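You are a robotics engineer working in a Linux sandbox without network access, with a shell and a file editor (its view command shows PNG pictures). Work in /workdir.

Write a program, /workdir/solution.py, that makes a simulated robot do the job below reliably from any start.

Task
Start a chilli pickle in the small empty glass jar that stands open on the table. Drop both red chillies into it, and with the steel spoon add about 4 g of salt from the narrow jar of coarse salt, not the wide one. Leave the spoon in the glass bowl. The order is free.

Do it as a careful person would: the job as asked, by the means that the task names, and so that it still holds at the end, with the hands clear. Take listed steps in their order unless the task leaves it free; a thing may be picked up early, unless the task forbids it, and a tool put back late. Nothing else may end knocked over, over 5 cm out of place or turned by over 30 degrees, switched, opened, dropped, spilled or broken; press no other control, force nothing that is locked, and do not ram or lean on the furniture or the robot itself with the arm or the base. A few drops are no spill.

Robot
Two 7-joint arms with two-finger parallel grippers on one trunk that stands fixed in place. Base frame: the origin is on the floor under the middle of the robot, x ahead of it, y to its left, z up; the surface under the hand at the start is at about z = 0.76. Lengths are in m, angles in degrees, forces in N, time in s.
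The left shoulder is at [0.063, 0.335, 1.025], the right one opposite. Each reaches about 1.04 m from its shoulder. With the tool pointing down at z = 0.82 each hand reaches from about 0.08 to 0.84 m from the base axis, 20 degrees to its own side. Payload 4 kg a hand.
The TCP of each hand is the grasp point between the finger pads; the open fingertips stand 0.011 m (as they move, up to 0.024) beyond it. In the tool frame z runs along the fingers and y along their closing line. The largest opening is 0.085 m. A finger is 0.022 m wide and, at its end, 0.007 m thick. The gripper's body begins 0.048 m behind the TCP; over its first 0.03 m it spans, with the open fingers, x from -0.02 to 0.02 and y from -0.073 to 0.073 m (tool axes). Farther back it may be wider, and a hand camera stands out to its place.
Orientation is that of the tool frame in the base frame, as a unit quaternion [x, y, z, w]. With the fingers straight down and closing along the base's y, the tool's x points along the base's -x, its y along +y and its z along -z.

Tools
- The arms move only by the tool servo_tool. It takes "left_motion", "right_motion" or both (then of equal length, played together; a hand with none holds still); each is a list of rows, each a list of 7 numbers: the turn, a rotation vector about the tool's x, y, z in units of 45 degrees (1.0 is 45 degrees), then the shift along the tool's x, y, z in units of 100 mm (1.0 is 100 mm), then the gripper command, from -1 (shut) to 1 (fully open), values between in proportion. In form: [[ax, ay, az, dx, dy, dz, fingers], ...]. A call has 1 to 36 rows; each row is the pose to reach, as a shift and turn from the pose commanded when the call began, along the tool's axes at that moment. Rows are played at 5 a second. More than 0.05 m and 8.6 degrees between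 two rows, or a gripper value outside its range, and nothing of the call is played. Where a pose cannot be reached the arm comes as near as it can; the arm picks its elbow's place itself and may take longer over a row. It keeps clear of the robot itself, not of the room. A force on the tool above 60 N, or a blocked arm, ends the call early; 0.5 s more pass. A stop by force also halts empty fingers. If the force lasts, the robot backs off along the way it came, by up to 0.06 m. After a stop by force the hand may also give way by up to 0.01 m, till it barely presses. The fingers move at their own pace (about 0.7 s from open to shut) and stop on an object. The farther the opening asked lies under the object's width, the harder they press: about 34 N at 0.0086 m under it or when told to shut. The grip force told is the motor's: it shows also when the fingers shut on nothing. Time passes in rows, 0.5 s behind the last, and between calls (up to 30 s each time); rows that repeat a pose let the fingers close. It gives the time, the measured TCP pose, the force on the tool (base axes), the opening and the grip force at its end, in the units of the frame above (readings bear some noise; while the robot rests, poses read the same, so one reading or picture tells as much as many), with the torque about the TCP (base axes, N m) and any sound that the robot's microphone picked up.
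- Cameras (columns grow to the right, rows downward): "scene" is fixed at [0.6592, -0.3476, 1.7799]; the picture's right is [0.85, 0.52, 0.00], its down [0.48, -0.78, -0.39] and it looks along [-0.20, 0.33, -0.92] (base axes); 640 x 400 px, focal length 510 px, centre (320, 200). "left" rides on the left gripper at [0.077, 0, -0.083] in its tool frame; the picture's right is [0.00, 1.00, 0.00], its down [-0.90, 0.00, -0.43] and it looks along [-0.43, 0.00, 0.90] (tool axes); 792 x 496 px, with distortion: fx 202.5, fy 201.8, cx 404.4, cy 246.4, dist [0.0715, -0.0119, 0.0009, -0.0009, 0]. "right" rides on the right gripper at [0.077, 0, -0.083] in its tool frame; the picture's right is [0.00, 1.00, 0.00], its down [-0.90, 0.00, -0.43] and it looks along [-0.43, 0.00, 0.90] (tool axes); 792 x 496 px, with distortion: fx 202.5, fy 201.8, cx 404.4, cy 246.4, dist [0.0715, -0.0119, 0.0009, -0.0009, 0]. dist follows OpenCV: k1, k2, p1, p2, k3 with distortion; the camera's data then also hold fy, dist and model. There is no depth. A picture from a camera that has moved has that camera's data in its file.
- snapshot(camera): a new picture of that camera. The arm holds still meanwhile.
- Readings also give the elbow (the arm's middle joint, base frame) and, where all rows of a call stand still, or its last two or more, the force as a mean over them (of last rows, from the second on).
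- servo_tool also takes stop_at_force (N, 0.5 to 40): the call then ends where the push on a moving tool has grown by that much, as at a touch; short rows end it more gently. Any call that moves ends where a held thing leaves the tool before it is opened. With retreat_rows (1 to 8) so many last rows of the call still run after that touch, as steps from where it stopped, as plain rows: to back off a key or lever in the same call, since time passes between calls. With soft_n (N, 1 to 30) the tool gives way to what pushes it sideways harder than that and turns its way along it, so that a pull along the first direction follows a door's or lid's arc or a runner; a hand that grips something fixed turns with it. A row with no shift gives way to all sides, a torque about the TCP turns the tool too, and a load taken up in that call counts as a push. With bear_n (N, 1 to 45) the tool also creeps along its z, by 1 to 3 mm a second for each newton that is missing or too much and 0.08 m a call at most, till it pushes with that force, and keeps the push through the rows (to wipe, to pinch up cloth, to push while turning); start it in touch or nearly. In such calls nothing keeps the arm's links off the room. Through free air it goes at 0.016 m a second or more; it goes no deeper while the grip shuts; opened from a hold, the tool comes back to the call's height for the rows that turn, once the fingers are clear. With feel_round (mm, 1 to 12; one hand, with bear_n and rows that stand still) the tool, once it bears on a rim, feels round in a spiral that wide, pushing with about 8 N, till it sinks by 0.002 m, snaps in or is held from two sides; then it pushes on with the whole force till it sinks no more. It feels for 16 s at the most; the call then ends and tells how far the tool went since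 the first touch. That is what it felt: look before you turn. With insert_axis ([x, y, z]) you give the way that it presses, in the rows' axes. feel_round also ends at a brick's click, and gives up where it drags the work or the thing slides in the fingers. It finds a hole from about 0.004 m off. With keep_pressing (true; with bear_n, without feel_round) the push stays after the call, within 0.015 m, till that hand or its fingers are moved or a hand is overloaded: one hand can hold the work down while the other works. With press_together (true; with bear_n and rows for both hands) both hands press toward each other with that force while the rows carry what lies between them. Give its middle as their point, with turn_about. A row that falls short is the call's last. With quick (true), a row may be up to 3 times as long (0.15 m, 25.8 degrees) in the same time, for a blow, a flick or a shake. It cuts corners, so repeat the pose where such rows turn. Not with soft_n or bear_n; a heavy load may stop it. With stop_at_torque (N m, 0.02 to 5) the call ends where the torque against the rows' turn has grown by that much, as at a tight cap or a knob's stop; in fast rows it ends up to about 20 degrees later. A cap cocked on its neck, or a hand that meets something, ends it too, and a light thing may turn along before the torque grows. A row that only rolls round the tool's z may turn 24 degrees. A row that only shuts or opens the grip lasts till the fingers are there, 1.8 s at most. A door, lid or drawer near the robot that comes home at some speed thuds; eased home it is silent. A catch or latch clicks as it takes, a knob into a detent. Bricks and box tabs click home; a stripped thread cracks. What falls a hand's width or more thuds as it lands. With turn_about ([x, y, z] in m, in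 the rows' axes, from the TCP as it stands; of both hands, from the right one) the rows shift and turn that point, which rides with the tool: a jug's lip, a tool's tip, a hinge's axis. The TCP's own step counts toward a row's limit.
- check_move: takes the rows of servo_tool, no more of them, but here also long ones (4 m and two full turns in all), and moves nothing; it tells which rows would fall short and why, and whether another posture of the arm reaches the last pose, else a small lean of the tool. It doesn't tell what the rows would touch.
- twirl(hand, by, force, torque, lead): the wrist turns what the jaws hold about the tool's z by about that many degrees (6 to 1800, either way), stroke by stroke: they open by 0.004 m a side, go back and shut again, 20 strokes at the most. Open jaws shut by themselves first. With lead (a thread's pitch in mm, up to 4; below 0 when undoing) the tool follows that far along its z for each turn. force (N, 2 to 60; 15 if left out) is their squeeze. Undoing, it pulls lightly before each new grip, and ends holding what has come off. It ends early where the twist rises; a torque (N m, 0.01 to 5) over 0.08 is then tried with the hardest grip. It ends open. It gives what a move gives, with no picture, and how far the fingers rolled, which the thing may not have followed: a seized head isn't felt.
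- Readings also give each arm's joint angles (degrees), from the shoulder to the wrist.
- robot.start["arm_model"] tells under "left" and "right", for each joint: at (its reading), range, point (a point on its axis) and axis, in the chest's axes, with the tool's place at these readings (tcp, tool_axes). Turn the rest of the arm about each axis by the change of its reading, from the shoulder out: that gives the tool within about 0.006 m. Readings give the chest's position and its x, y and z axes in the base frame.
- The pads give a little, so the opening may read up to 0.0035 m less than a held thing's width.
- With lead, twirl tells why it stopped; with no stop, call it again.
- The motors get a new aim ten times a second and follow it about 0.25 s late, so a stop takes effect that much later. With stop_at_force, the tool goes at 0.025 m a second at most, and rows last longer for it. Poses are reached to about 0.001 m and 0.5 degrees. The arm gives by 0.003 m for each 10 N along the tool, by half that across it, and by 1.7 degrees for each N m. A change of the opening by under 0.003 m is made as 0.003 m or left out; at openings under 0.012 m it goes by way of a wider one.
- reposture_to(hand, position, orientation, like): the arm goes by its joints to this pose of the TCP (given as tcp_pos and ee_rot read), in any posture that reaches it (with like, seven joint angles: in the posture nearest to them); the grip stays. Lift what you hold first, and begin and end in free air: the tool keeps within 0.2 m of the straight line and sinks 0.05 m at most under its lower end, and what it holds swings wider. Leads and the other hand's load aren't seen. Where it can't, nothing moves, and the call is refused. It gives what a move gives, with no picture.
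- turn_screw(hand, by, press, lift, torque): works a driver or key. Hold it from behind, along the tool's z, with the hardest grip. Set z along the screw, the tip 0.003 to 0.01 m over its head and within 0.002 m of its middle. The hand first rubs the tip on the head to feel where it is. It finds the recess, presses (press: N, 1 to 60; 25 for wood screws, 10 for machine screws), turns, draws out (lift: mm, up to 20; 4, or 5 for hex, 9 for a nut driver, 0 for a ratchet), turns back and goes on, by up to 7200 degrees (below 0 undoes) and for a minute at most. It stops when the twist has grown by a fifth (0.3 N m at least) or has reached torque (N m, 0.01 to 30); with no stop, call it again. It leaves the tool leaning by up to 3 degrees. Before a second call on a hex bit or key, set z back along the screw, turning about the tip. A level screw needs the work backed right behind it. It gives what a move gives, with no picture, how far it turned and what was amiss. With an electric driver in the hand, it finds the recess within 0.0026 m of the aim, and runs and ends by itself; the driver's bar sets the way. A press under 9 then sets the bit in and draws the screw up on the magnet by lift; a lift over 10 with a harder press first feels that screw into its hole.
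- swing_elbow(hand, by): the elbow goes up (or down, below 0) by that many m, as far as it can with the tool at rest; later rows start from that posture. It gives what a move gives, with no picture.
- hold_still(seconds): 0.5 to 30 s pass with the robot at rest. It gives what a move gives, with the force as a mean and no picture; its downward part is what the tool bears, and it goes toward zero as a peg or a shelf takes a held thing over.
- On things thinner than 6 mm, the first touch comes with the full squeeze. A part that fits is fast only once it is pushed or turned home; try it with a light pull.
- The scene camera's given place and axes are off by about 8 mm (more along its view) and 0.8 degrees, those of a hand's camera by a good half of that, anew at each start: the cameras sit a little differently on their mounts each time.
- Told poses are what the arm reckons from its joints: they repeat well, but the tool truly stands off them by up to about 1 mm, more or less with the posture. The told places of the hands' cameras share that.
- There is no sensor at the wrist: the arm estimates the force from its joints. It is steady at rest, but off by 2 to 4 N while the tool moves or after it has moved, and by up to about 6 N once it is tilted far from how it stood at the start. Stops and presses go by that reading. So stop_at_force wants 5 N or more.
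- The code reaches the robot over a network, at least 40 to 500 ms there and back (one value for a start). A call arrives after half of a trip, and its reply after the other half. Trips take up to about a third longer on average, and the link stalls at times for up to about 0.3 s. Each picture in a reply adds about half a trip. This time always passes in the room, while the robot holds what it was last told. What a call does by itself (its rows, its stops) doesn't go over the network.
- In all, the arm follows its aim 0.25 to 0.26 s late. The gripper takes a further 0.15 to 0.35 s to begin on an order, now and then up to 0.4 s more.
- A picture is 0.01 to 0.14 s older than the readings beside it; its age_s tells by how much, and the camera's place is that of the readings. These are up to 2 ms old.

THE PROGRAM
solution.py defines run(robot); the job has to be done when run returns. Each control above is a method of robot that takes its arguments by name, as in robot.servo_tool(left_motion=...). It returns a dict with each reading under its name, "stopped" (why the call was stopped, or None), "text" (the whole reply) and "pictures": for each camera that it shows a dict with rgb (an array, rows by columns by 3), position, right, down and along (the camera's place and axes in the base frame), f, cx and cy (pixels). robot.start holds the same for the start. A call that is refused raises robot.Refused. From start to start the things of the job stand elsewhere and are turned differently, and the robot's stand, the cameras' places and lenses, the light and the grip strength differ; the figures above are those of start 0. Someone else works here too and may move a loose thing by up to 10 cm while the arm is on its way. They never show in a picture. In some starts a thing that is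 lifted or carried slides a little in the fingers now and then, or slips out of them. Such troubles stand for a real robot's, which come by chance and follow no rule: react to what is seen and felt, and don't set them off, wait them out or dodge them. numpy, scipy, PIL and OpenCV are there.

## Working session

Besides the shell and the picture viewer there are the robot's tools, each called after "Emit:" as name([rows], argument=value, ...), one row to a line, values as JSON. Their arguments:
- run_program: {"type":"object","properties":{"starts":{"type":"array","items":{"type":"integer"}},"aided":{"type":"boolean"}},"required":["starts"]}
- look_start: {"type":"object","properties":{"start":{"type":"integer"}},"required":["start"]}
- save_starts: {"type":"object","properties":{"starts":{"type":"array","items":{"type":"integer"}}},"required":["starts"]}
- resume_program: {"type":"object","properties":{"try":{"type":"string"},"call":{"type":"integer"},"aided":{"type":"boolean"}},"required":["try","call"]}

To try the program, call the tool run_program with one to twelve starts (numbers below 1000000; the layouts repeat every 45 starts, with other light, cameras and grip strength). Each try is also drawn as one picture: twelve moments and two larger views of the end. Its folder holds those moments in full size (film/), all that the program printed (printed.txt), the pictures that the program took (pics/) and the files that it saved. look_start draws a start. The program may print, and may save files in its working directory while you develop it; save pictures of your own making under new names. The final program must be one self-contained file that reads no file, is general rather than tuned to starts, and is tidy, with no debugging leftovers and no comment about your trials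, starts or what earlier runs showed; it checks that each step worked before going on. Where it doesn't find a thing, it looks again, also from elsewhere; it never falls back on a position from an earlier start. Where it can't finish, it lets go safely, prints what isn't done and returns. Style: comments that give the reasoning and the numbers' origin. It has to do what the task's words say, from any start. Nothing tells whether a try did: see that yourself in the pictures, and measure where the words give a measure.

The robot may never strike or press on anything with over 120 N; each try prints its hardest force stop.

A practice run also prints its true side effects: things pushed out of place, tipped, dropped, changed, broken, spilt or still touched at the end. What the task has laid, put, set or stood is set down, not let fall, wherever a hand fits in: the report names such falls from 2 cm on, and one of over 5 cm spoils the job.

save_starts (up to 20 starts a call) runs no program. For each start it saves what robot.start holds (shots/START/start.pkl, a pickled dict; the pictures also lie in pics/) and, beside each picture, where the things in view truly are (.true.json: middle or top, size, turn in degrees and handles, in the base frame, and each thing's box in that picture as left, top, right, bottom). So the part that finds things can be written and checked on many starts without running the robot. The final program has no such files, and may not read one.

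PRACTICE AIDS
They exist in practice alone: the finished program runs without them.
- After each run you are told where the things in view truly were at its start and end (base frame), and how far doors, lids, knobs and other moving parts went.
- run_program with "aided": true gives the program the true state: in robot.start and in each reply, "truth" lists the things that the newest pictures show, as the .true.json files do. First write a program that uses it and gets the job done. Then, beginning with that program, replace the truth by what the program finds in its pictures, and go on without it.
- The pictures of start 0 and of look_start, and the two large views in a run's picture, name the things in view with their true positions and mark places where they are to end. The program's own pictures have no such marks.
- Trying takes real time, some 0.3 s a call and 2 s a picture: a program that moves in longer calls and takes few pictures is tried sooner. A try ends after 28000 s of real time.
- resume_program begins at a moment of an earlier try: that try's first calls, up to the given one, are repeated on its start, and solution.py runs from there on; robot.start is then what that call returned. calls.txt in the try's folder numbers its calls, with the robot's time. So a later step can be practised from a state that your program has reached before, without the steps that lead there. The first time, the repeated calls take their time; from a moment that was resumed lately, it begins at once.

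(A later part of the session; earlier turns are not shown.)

View /workdir/view/b.png

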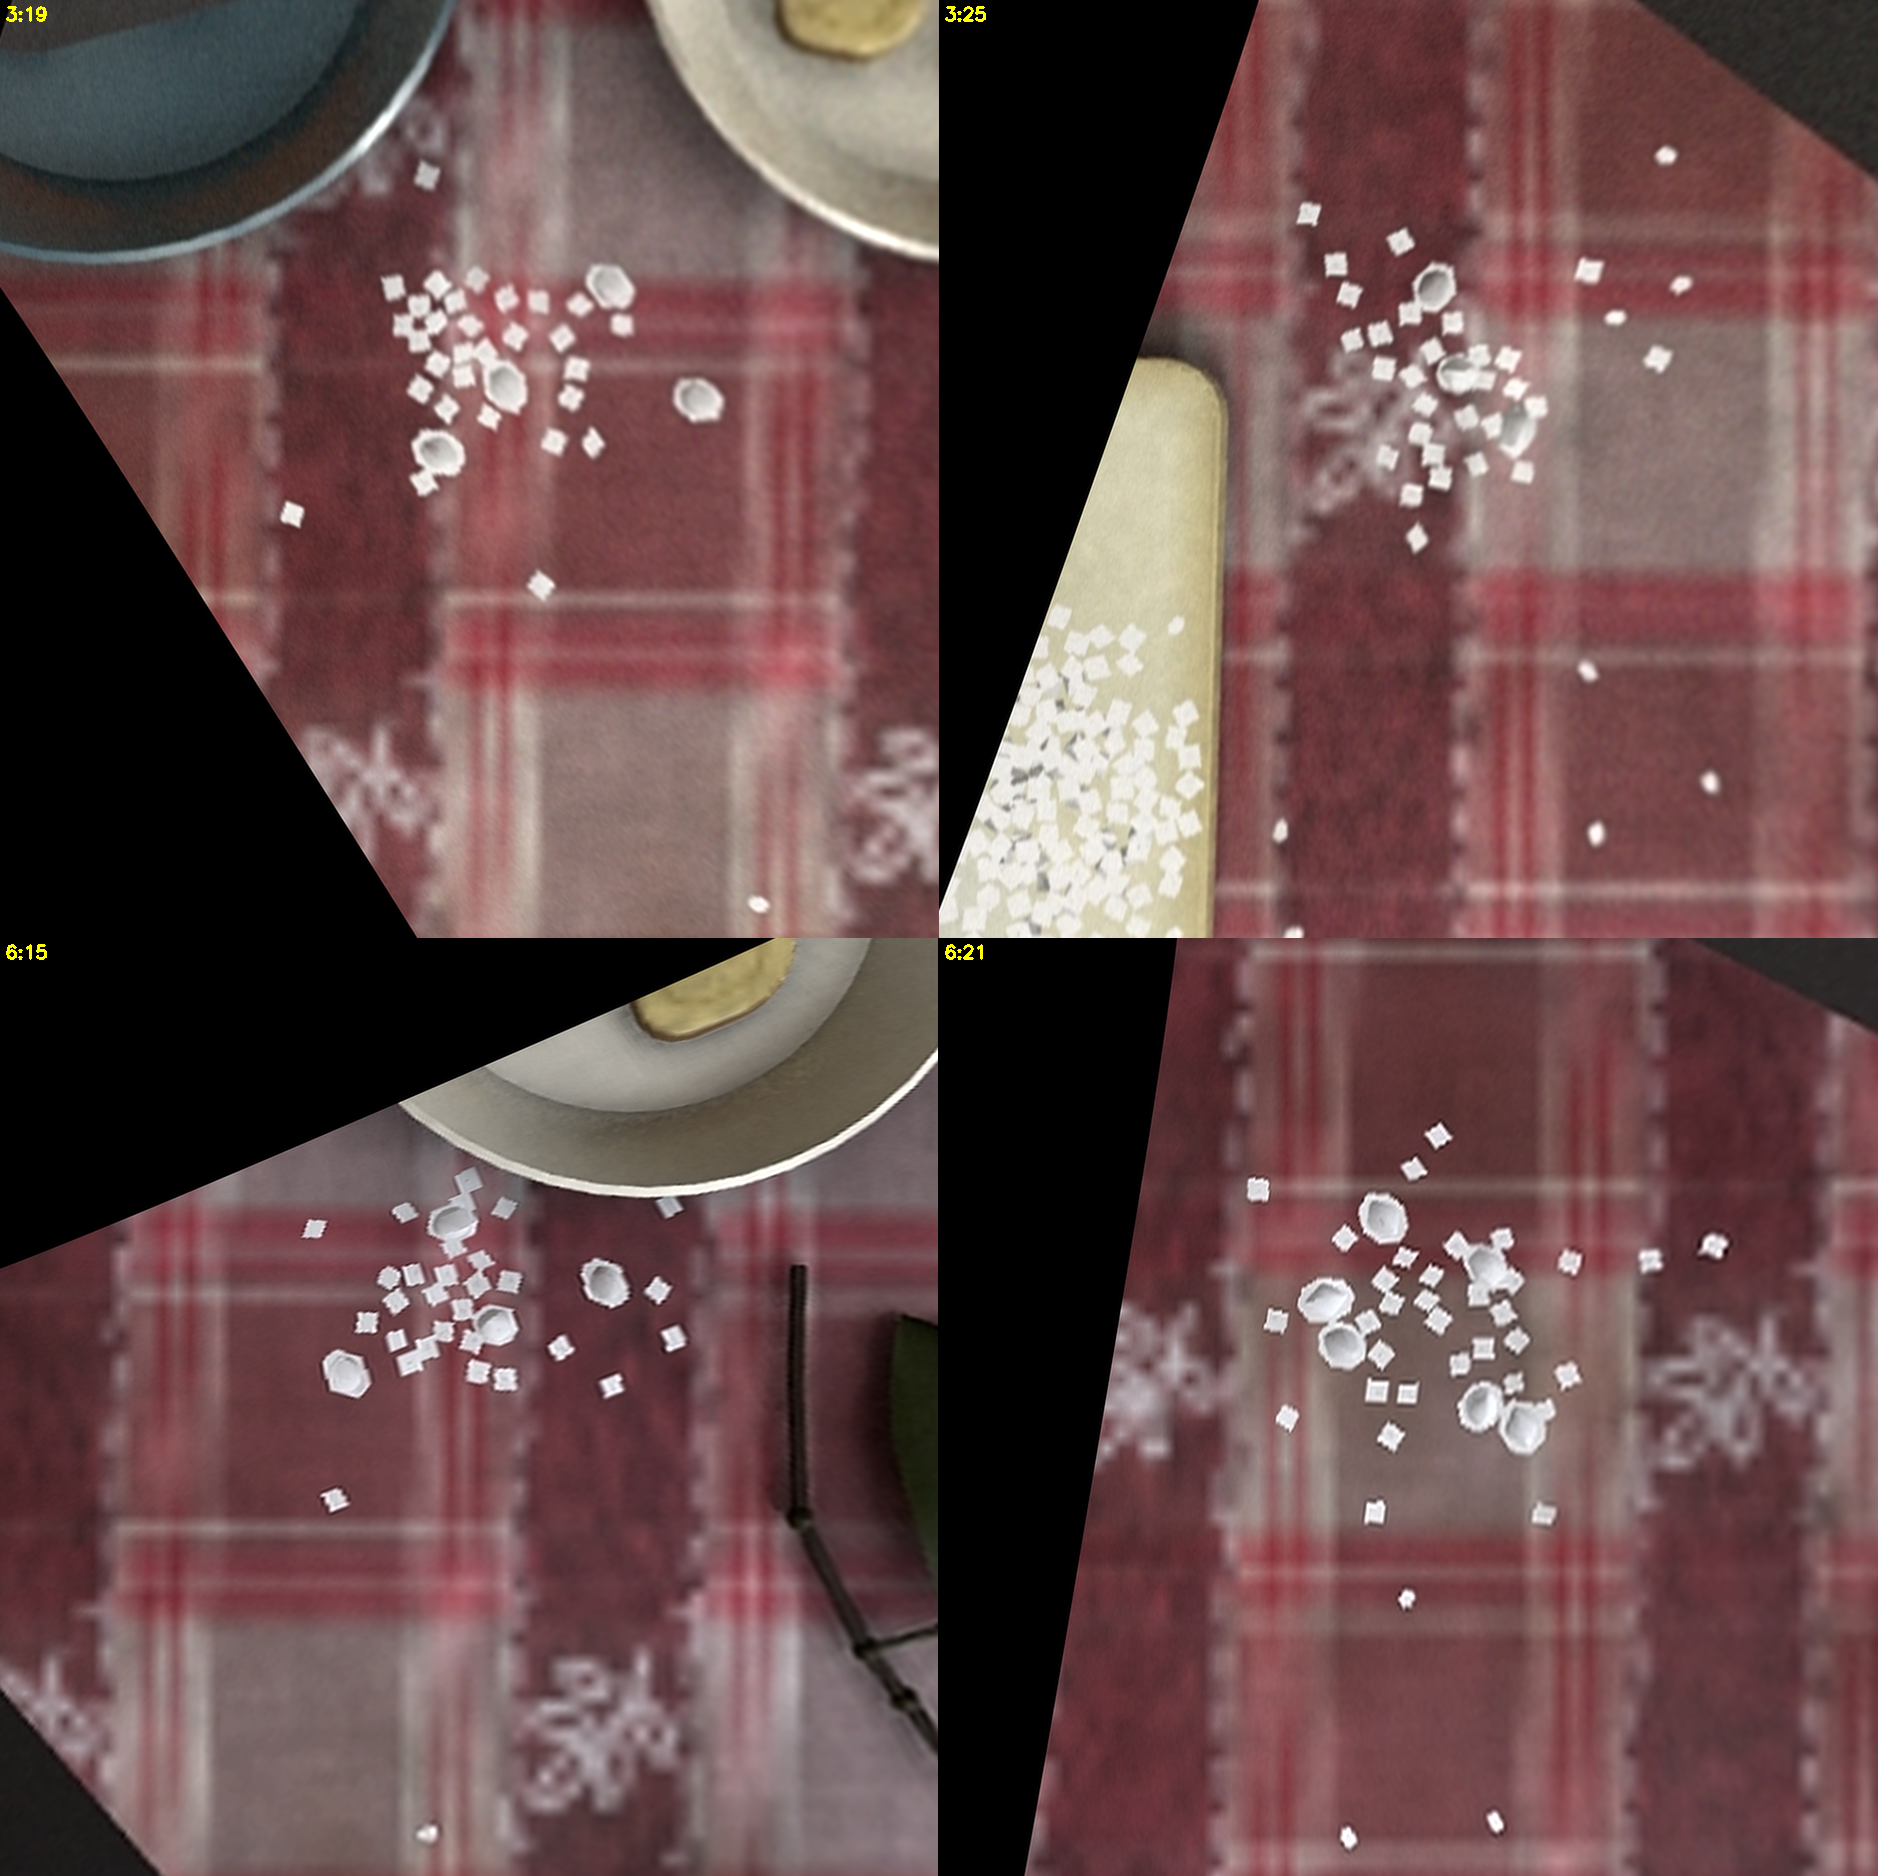

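View /workdir/view/c.png

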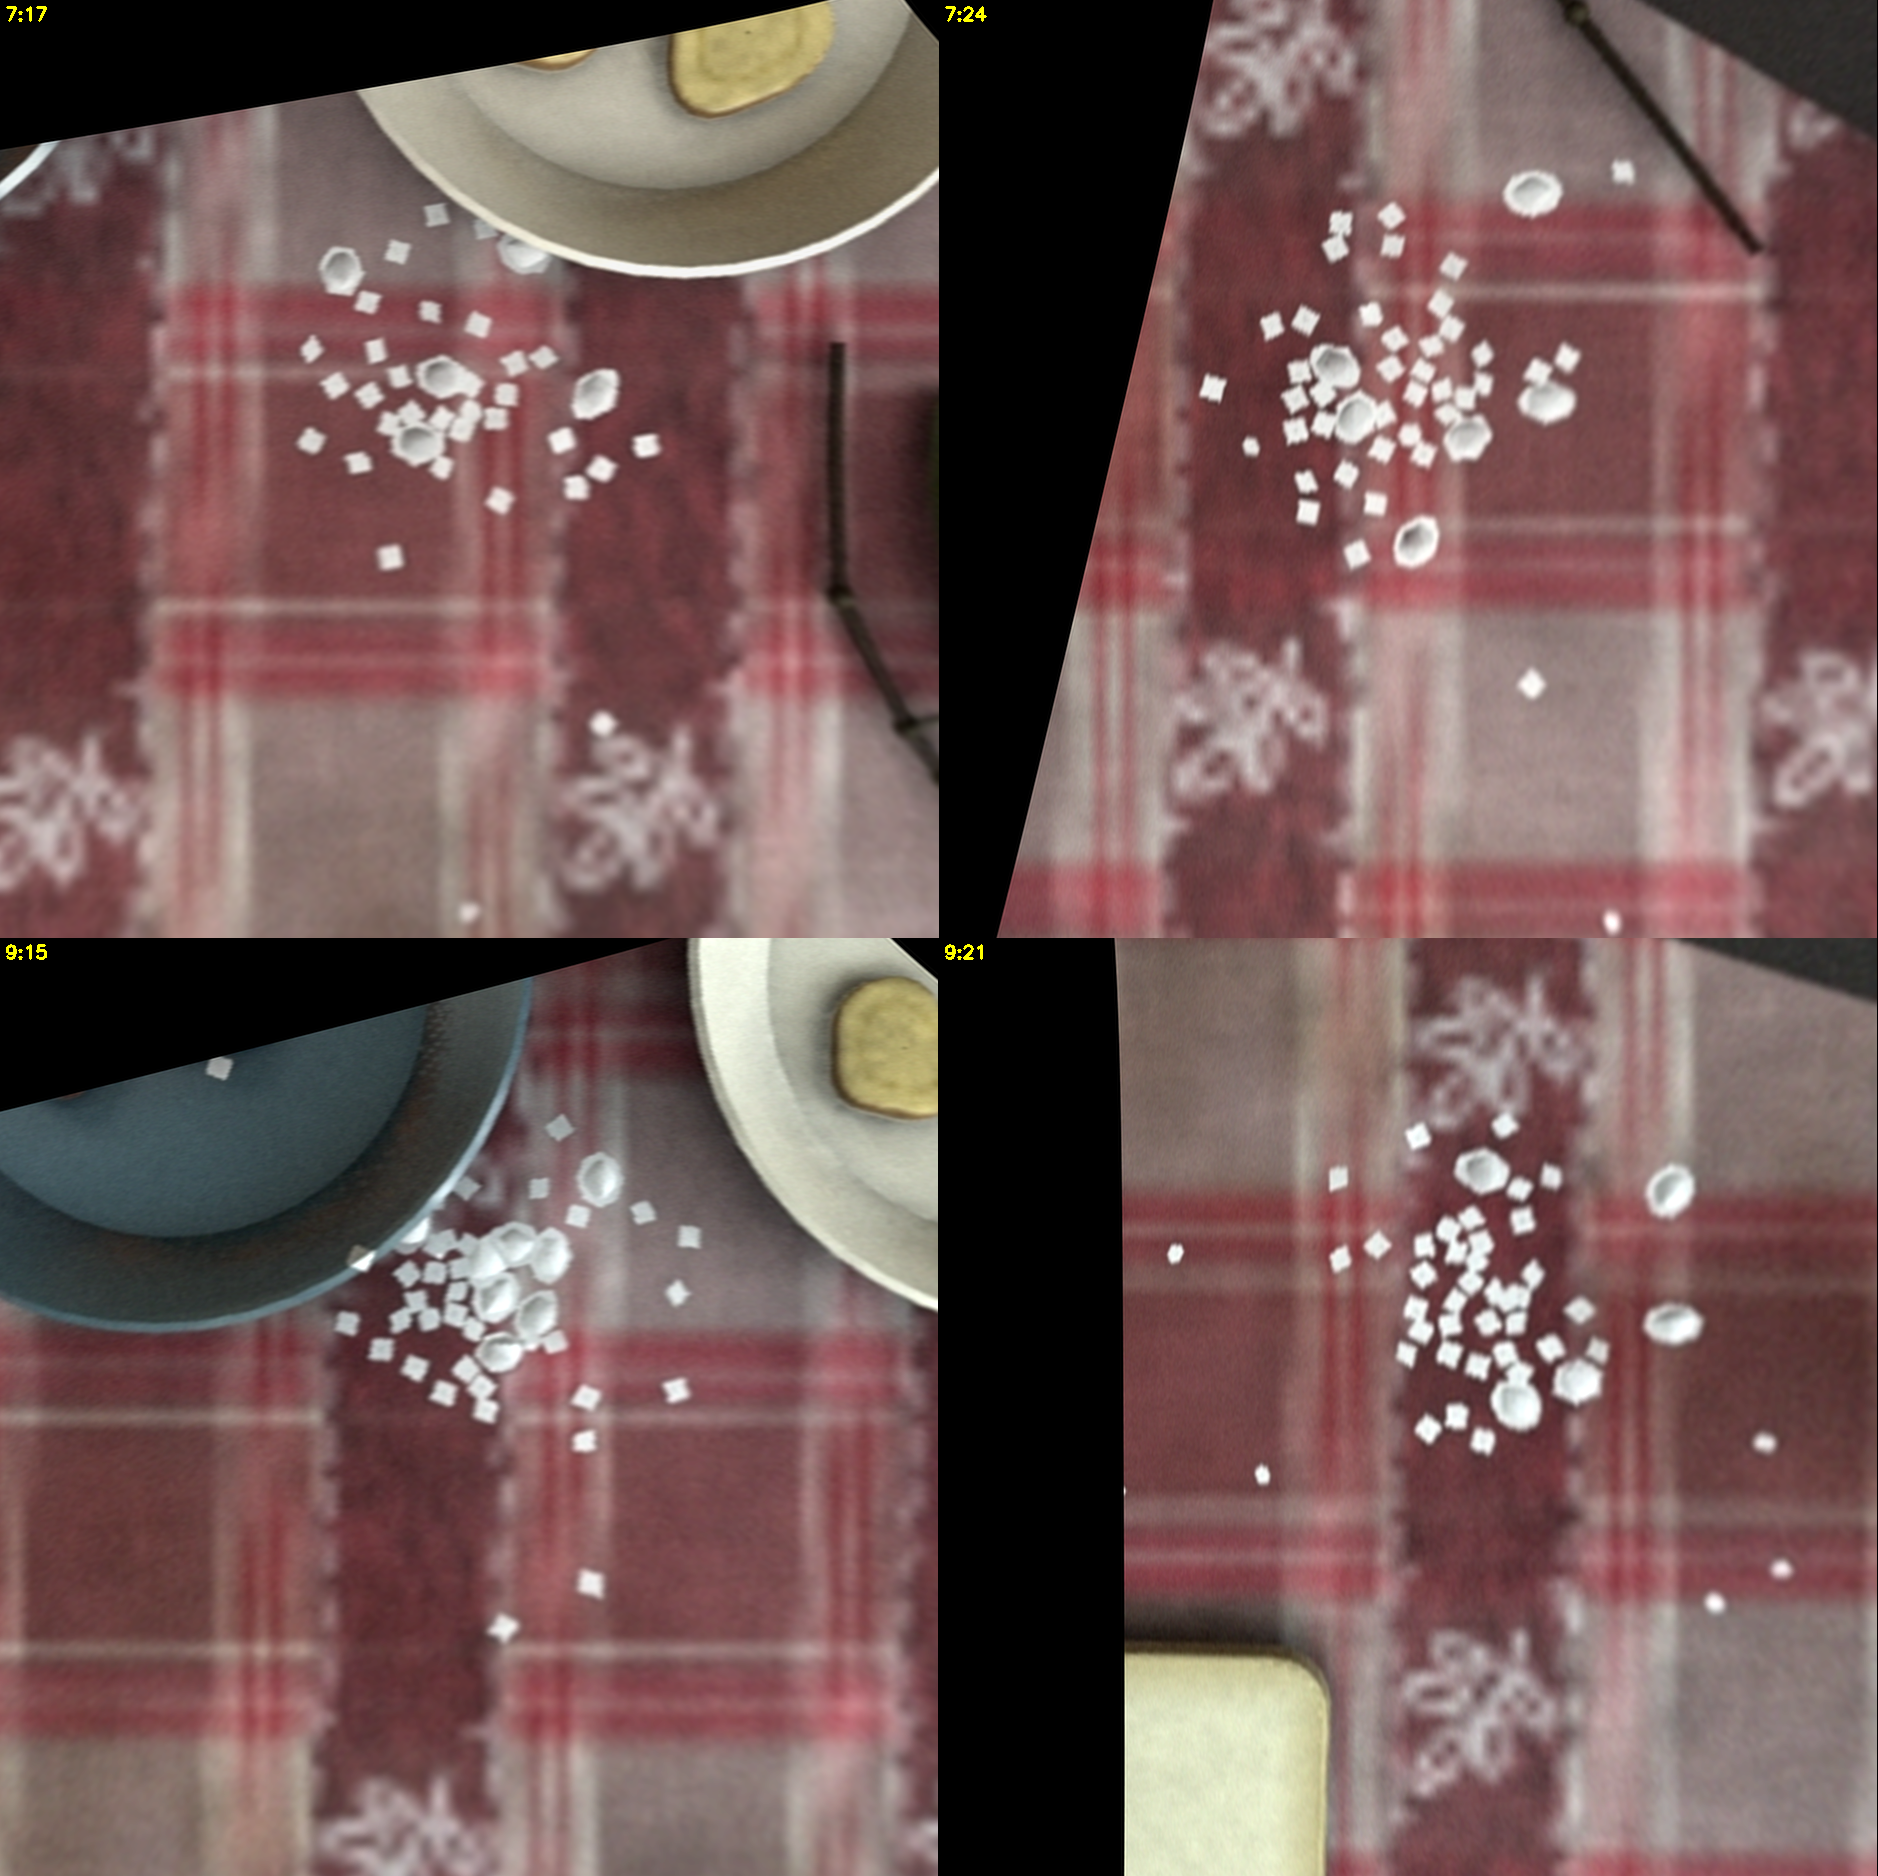

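View /workdir/view/a.png

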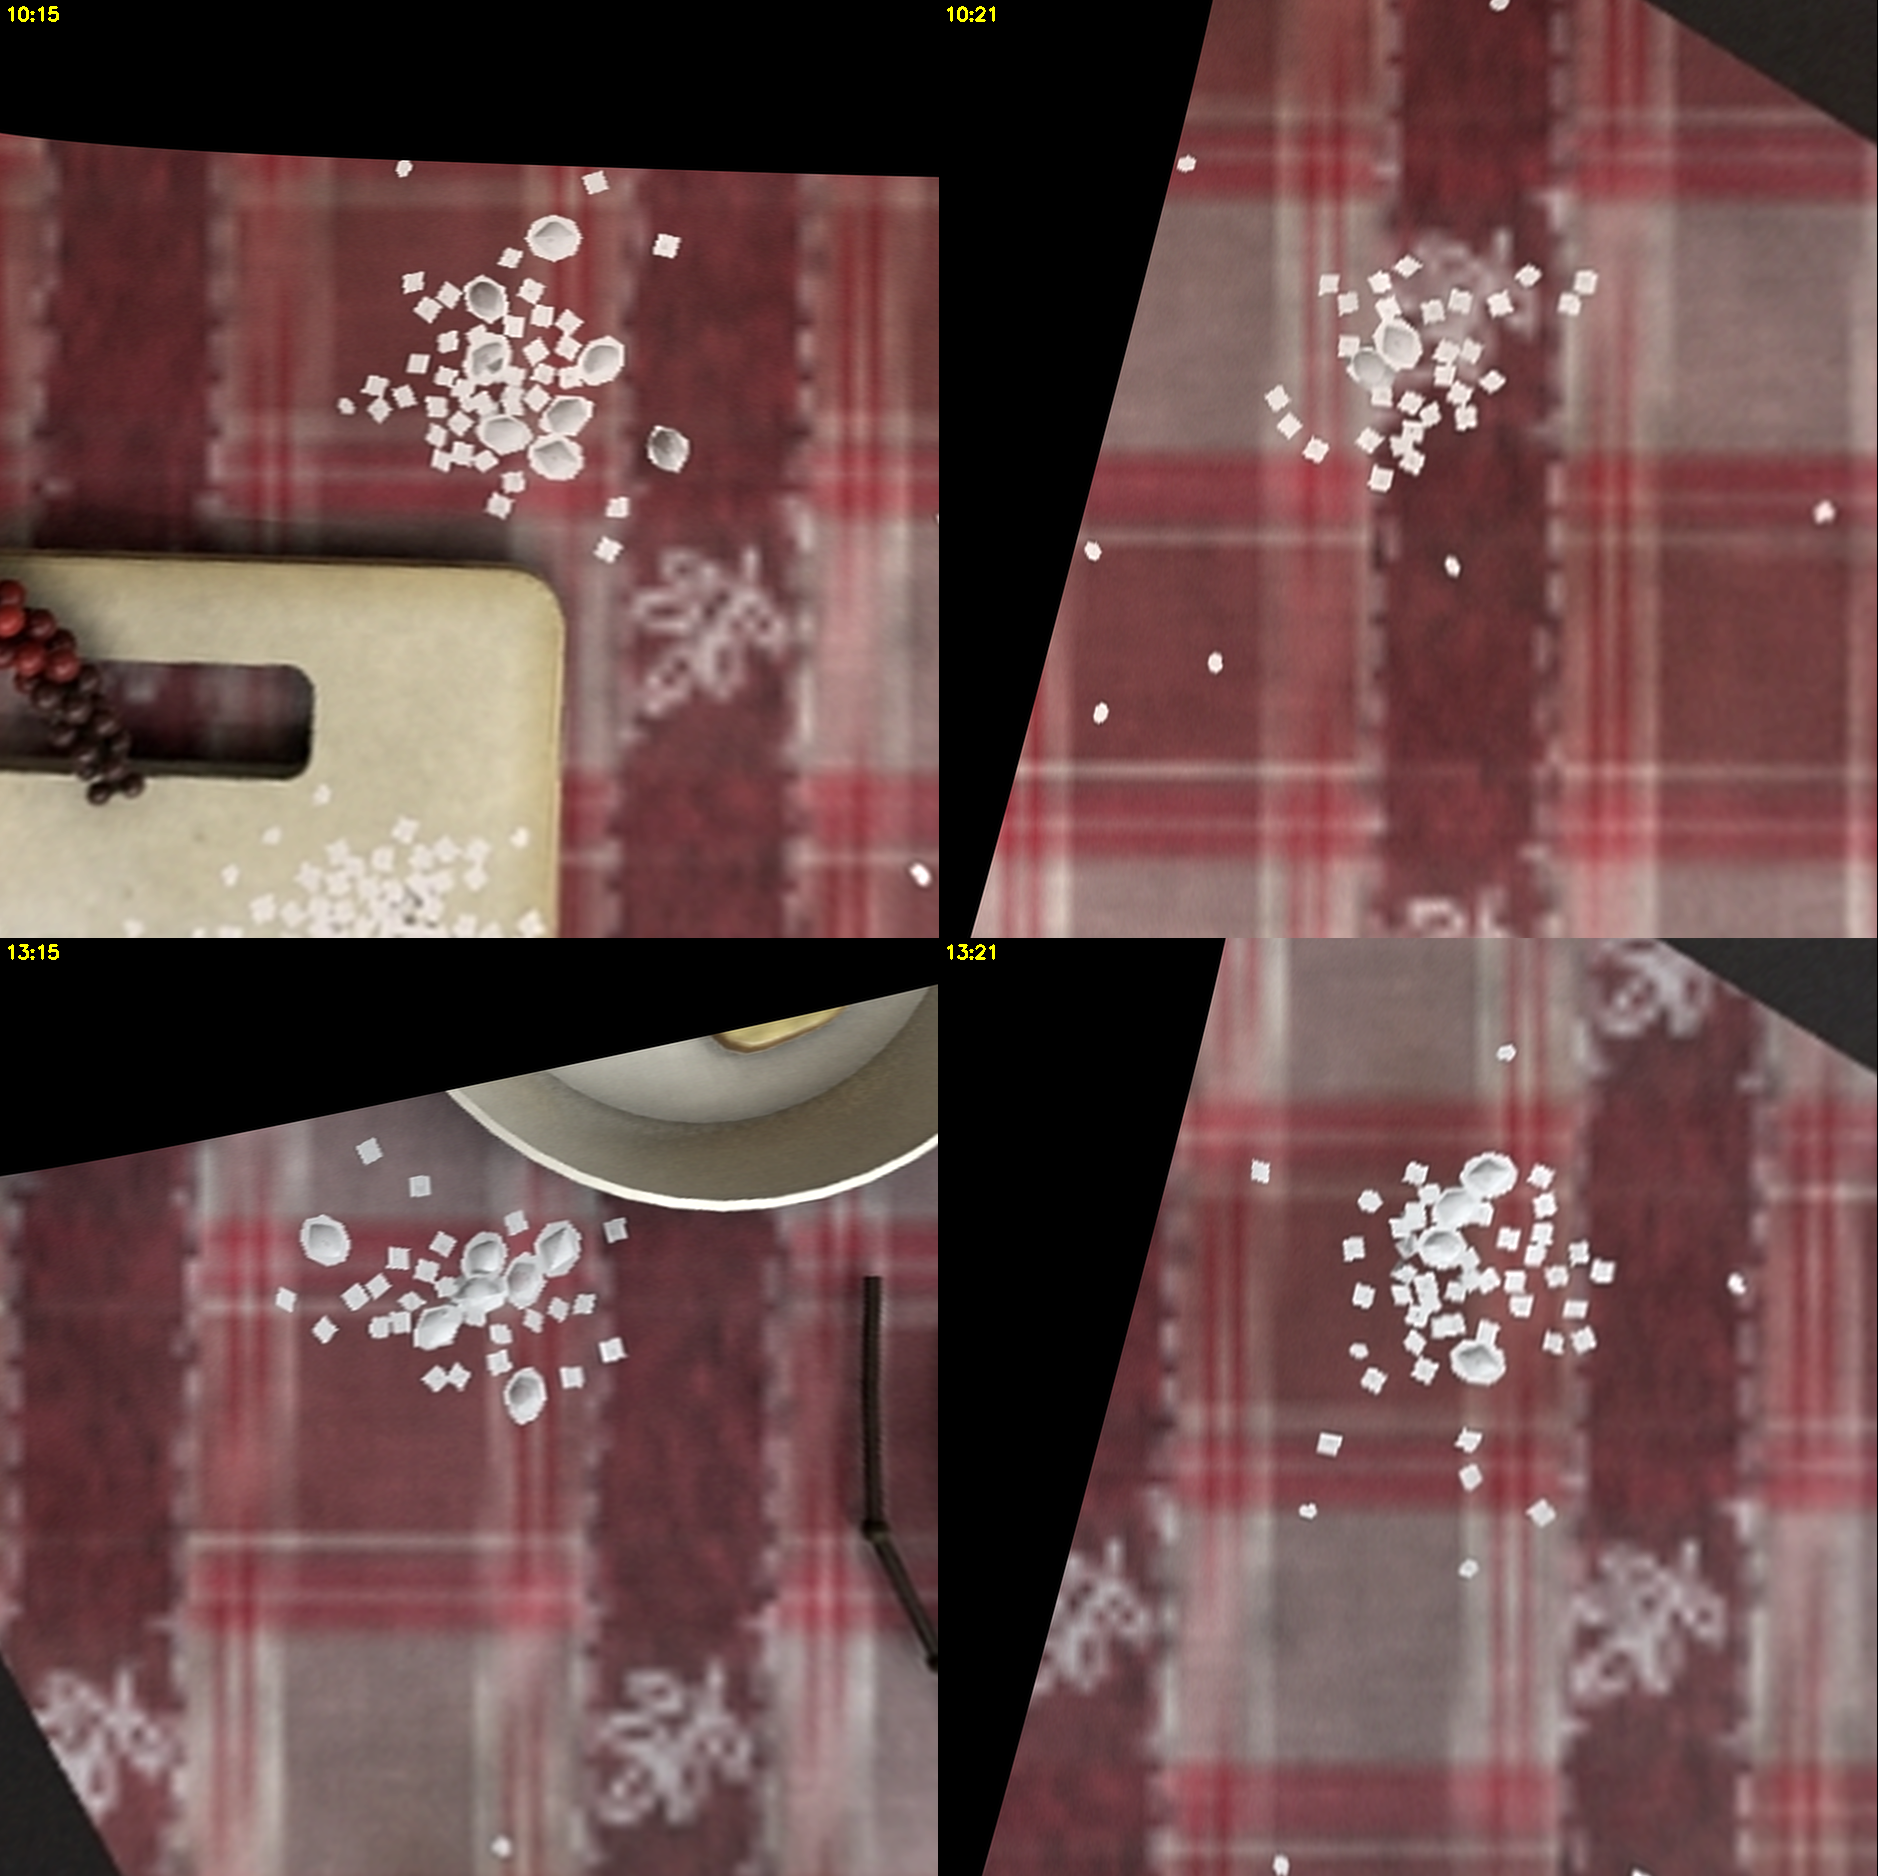

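```bash
cd /workdir && ls && wc -l src/*.py && cat dev/build.sh
```

```text
__pycache__
dev
exp
pics
runs
shots
solution.py
src
src_019
src_020
src_021
src_023
src_024
src_025
src_edge
start0
view
    97 src/10_geometry.py
   179 src/20_camera.py
   362 src/30_arms.py
   117 src/40_seeing.py
   110 src/45_spoon.py
    58 src/47_jar.py
   113 src/48_salt.py
   278 src/60_job.py
   156 src/65_keeping.py
   491 src/70_salt.py
   210 src/80_chillies.py
    31 src/90_run.py
  2202 total
#!/bin/bash
# build.sh [exp file] : solution.py = src/*.py + debug + experiment
cd /workdir; cat src/*.py dev/debug.py $1 > solution.py; python3 -m py_compile solution.py && wc -l solution.py
```

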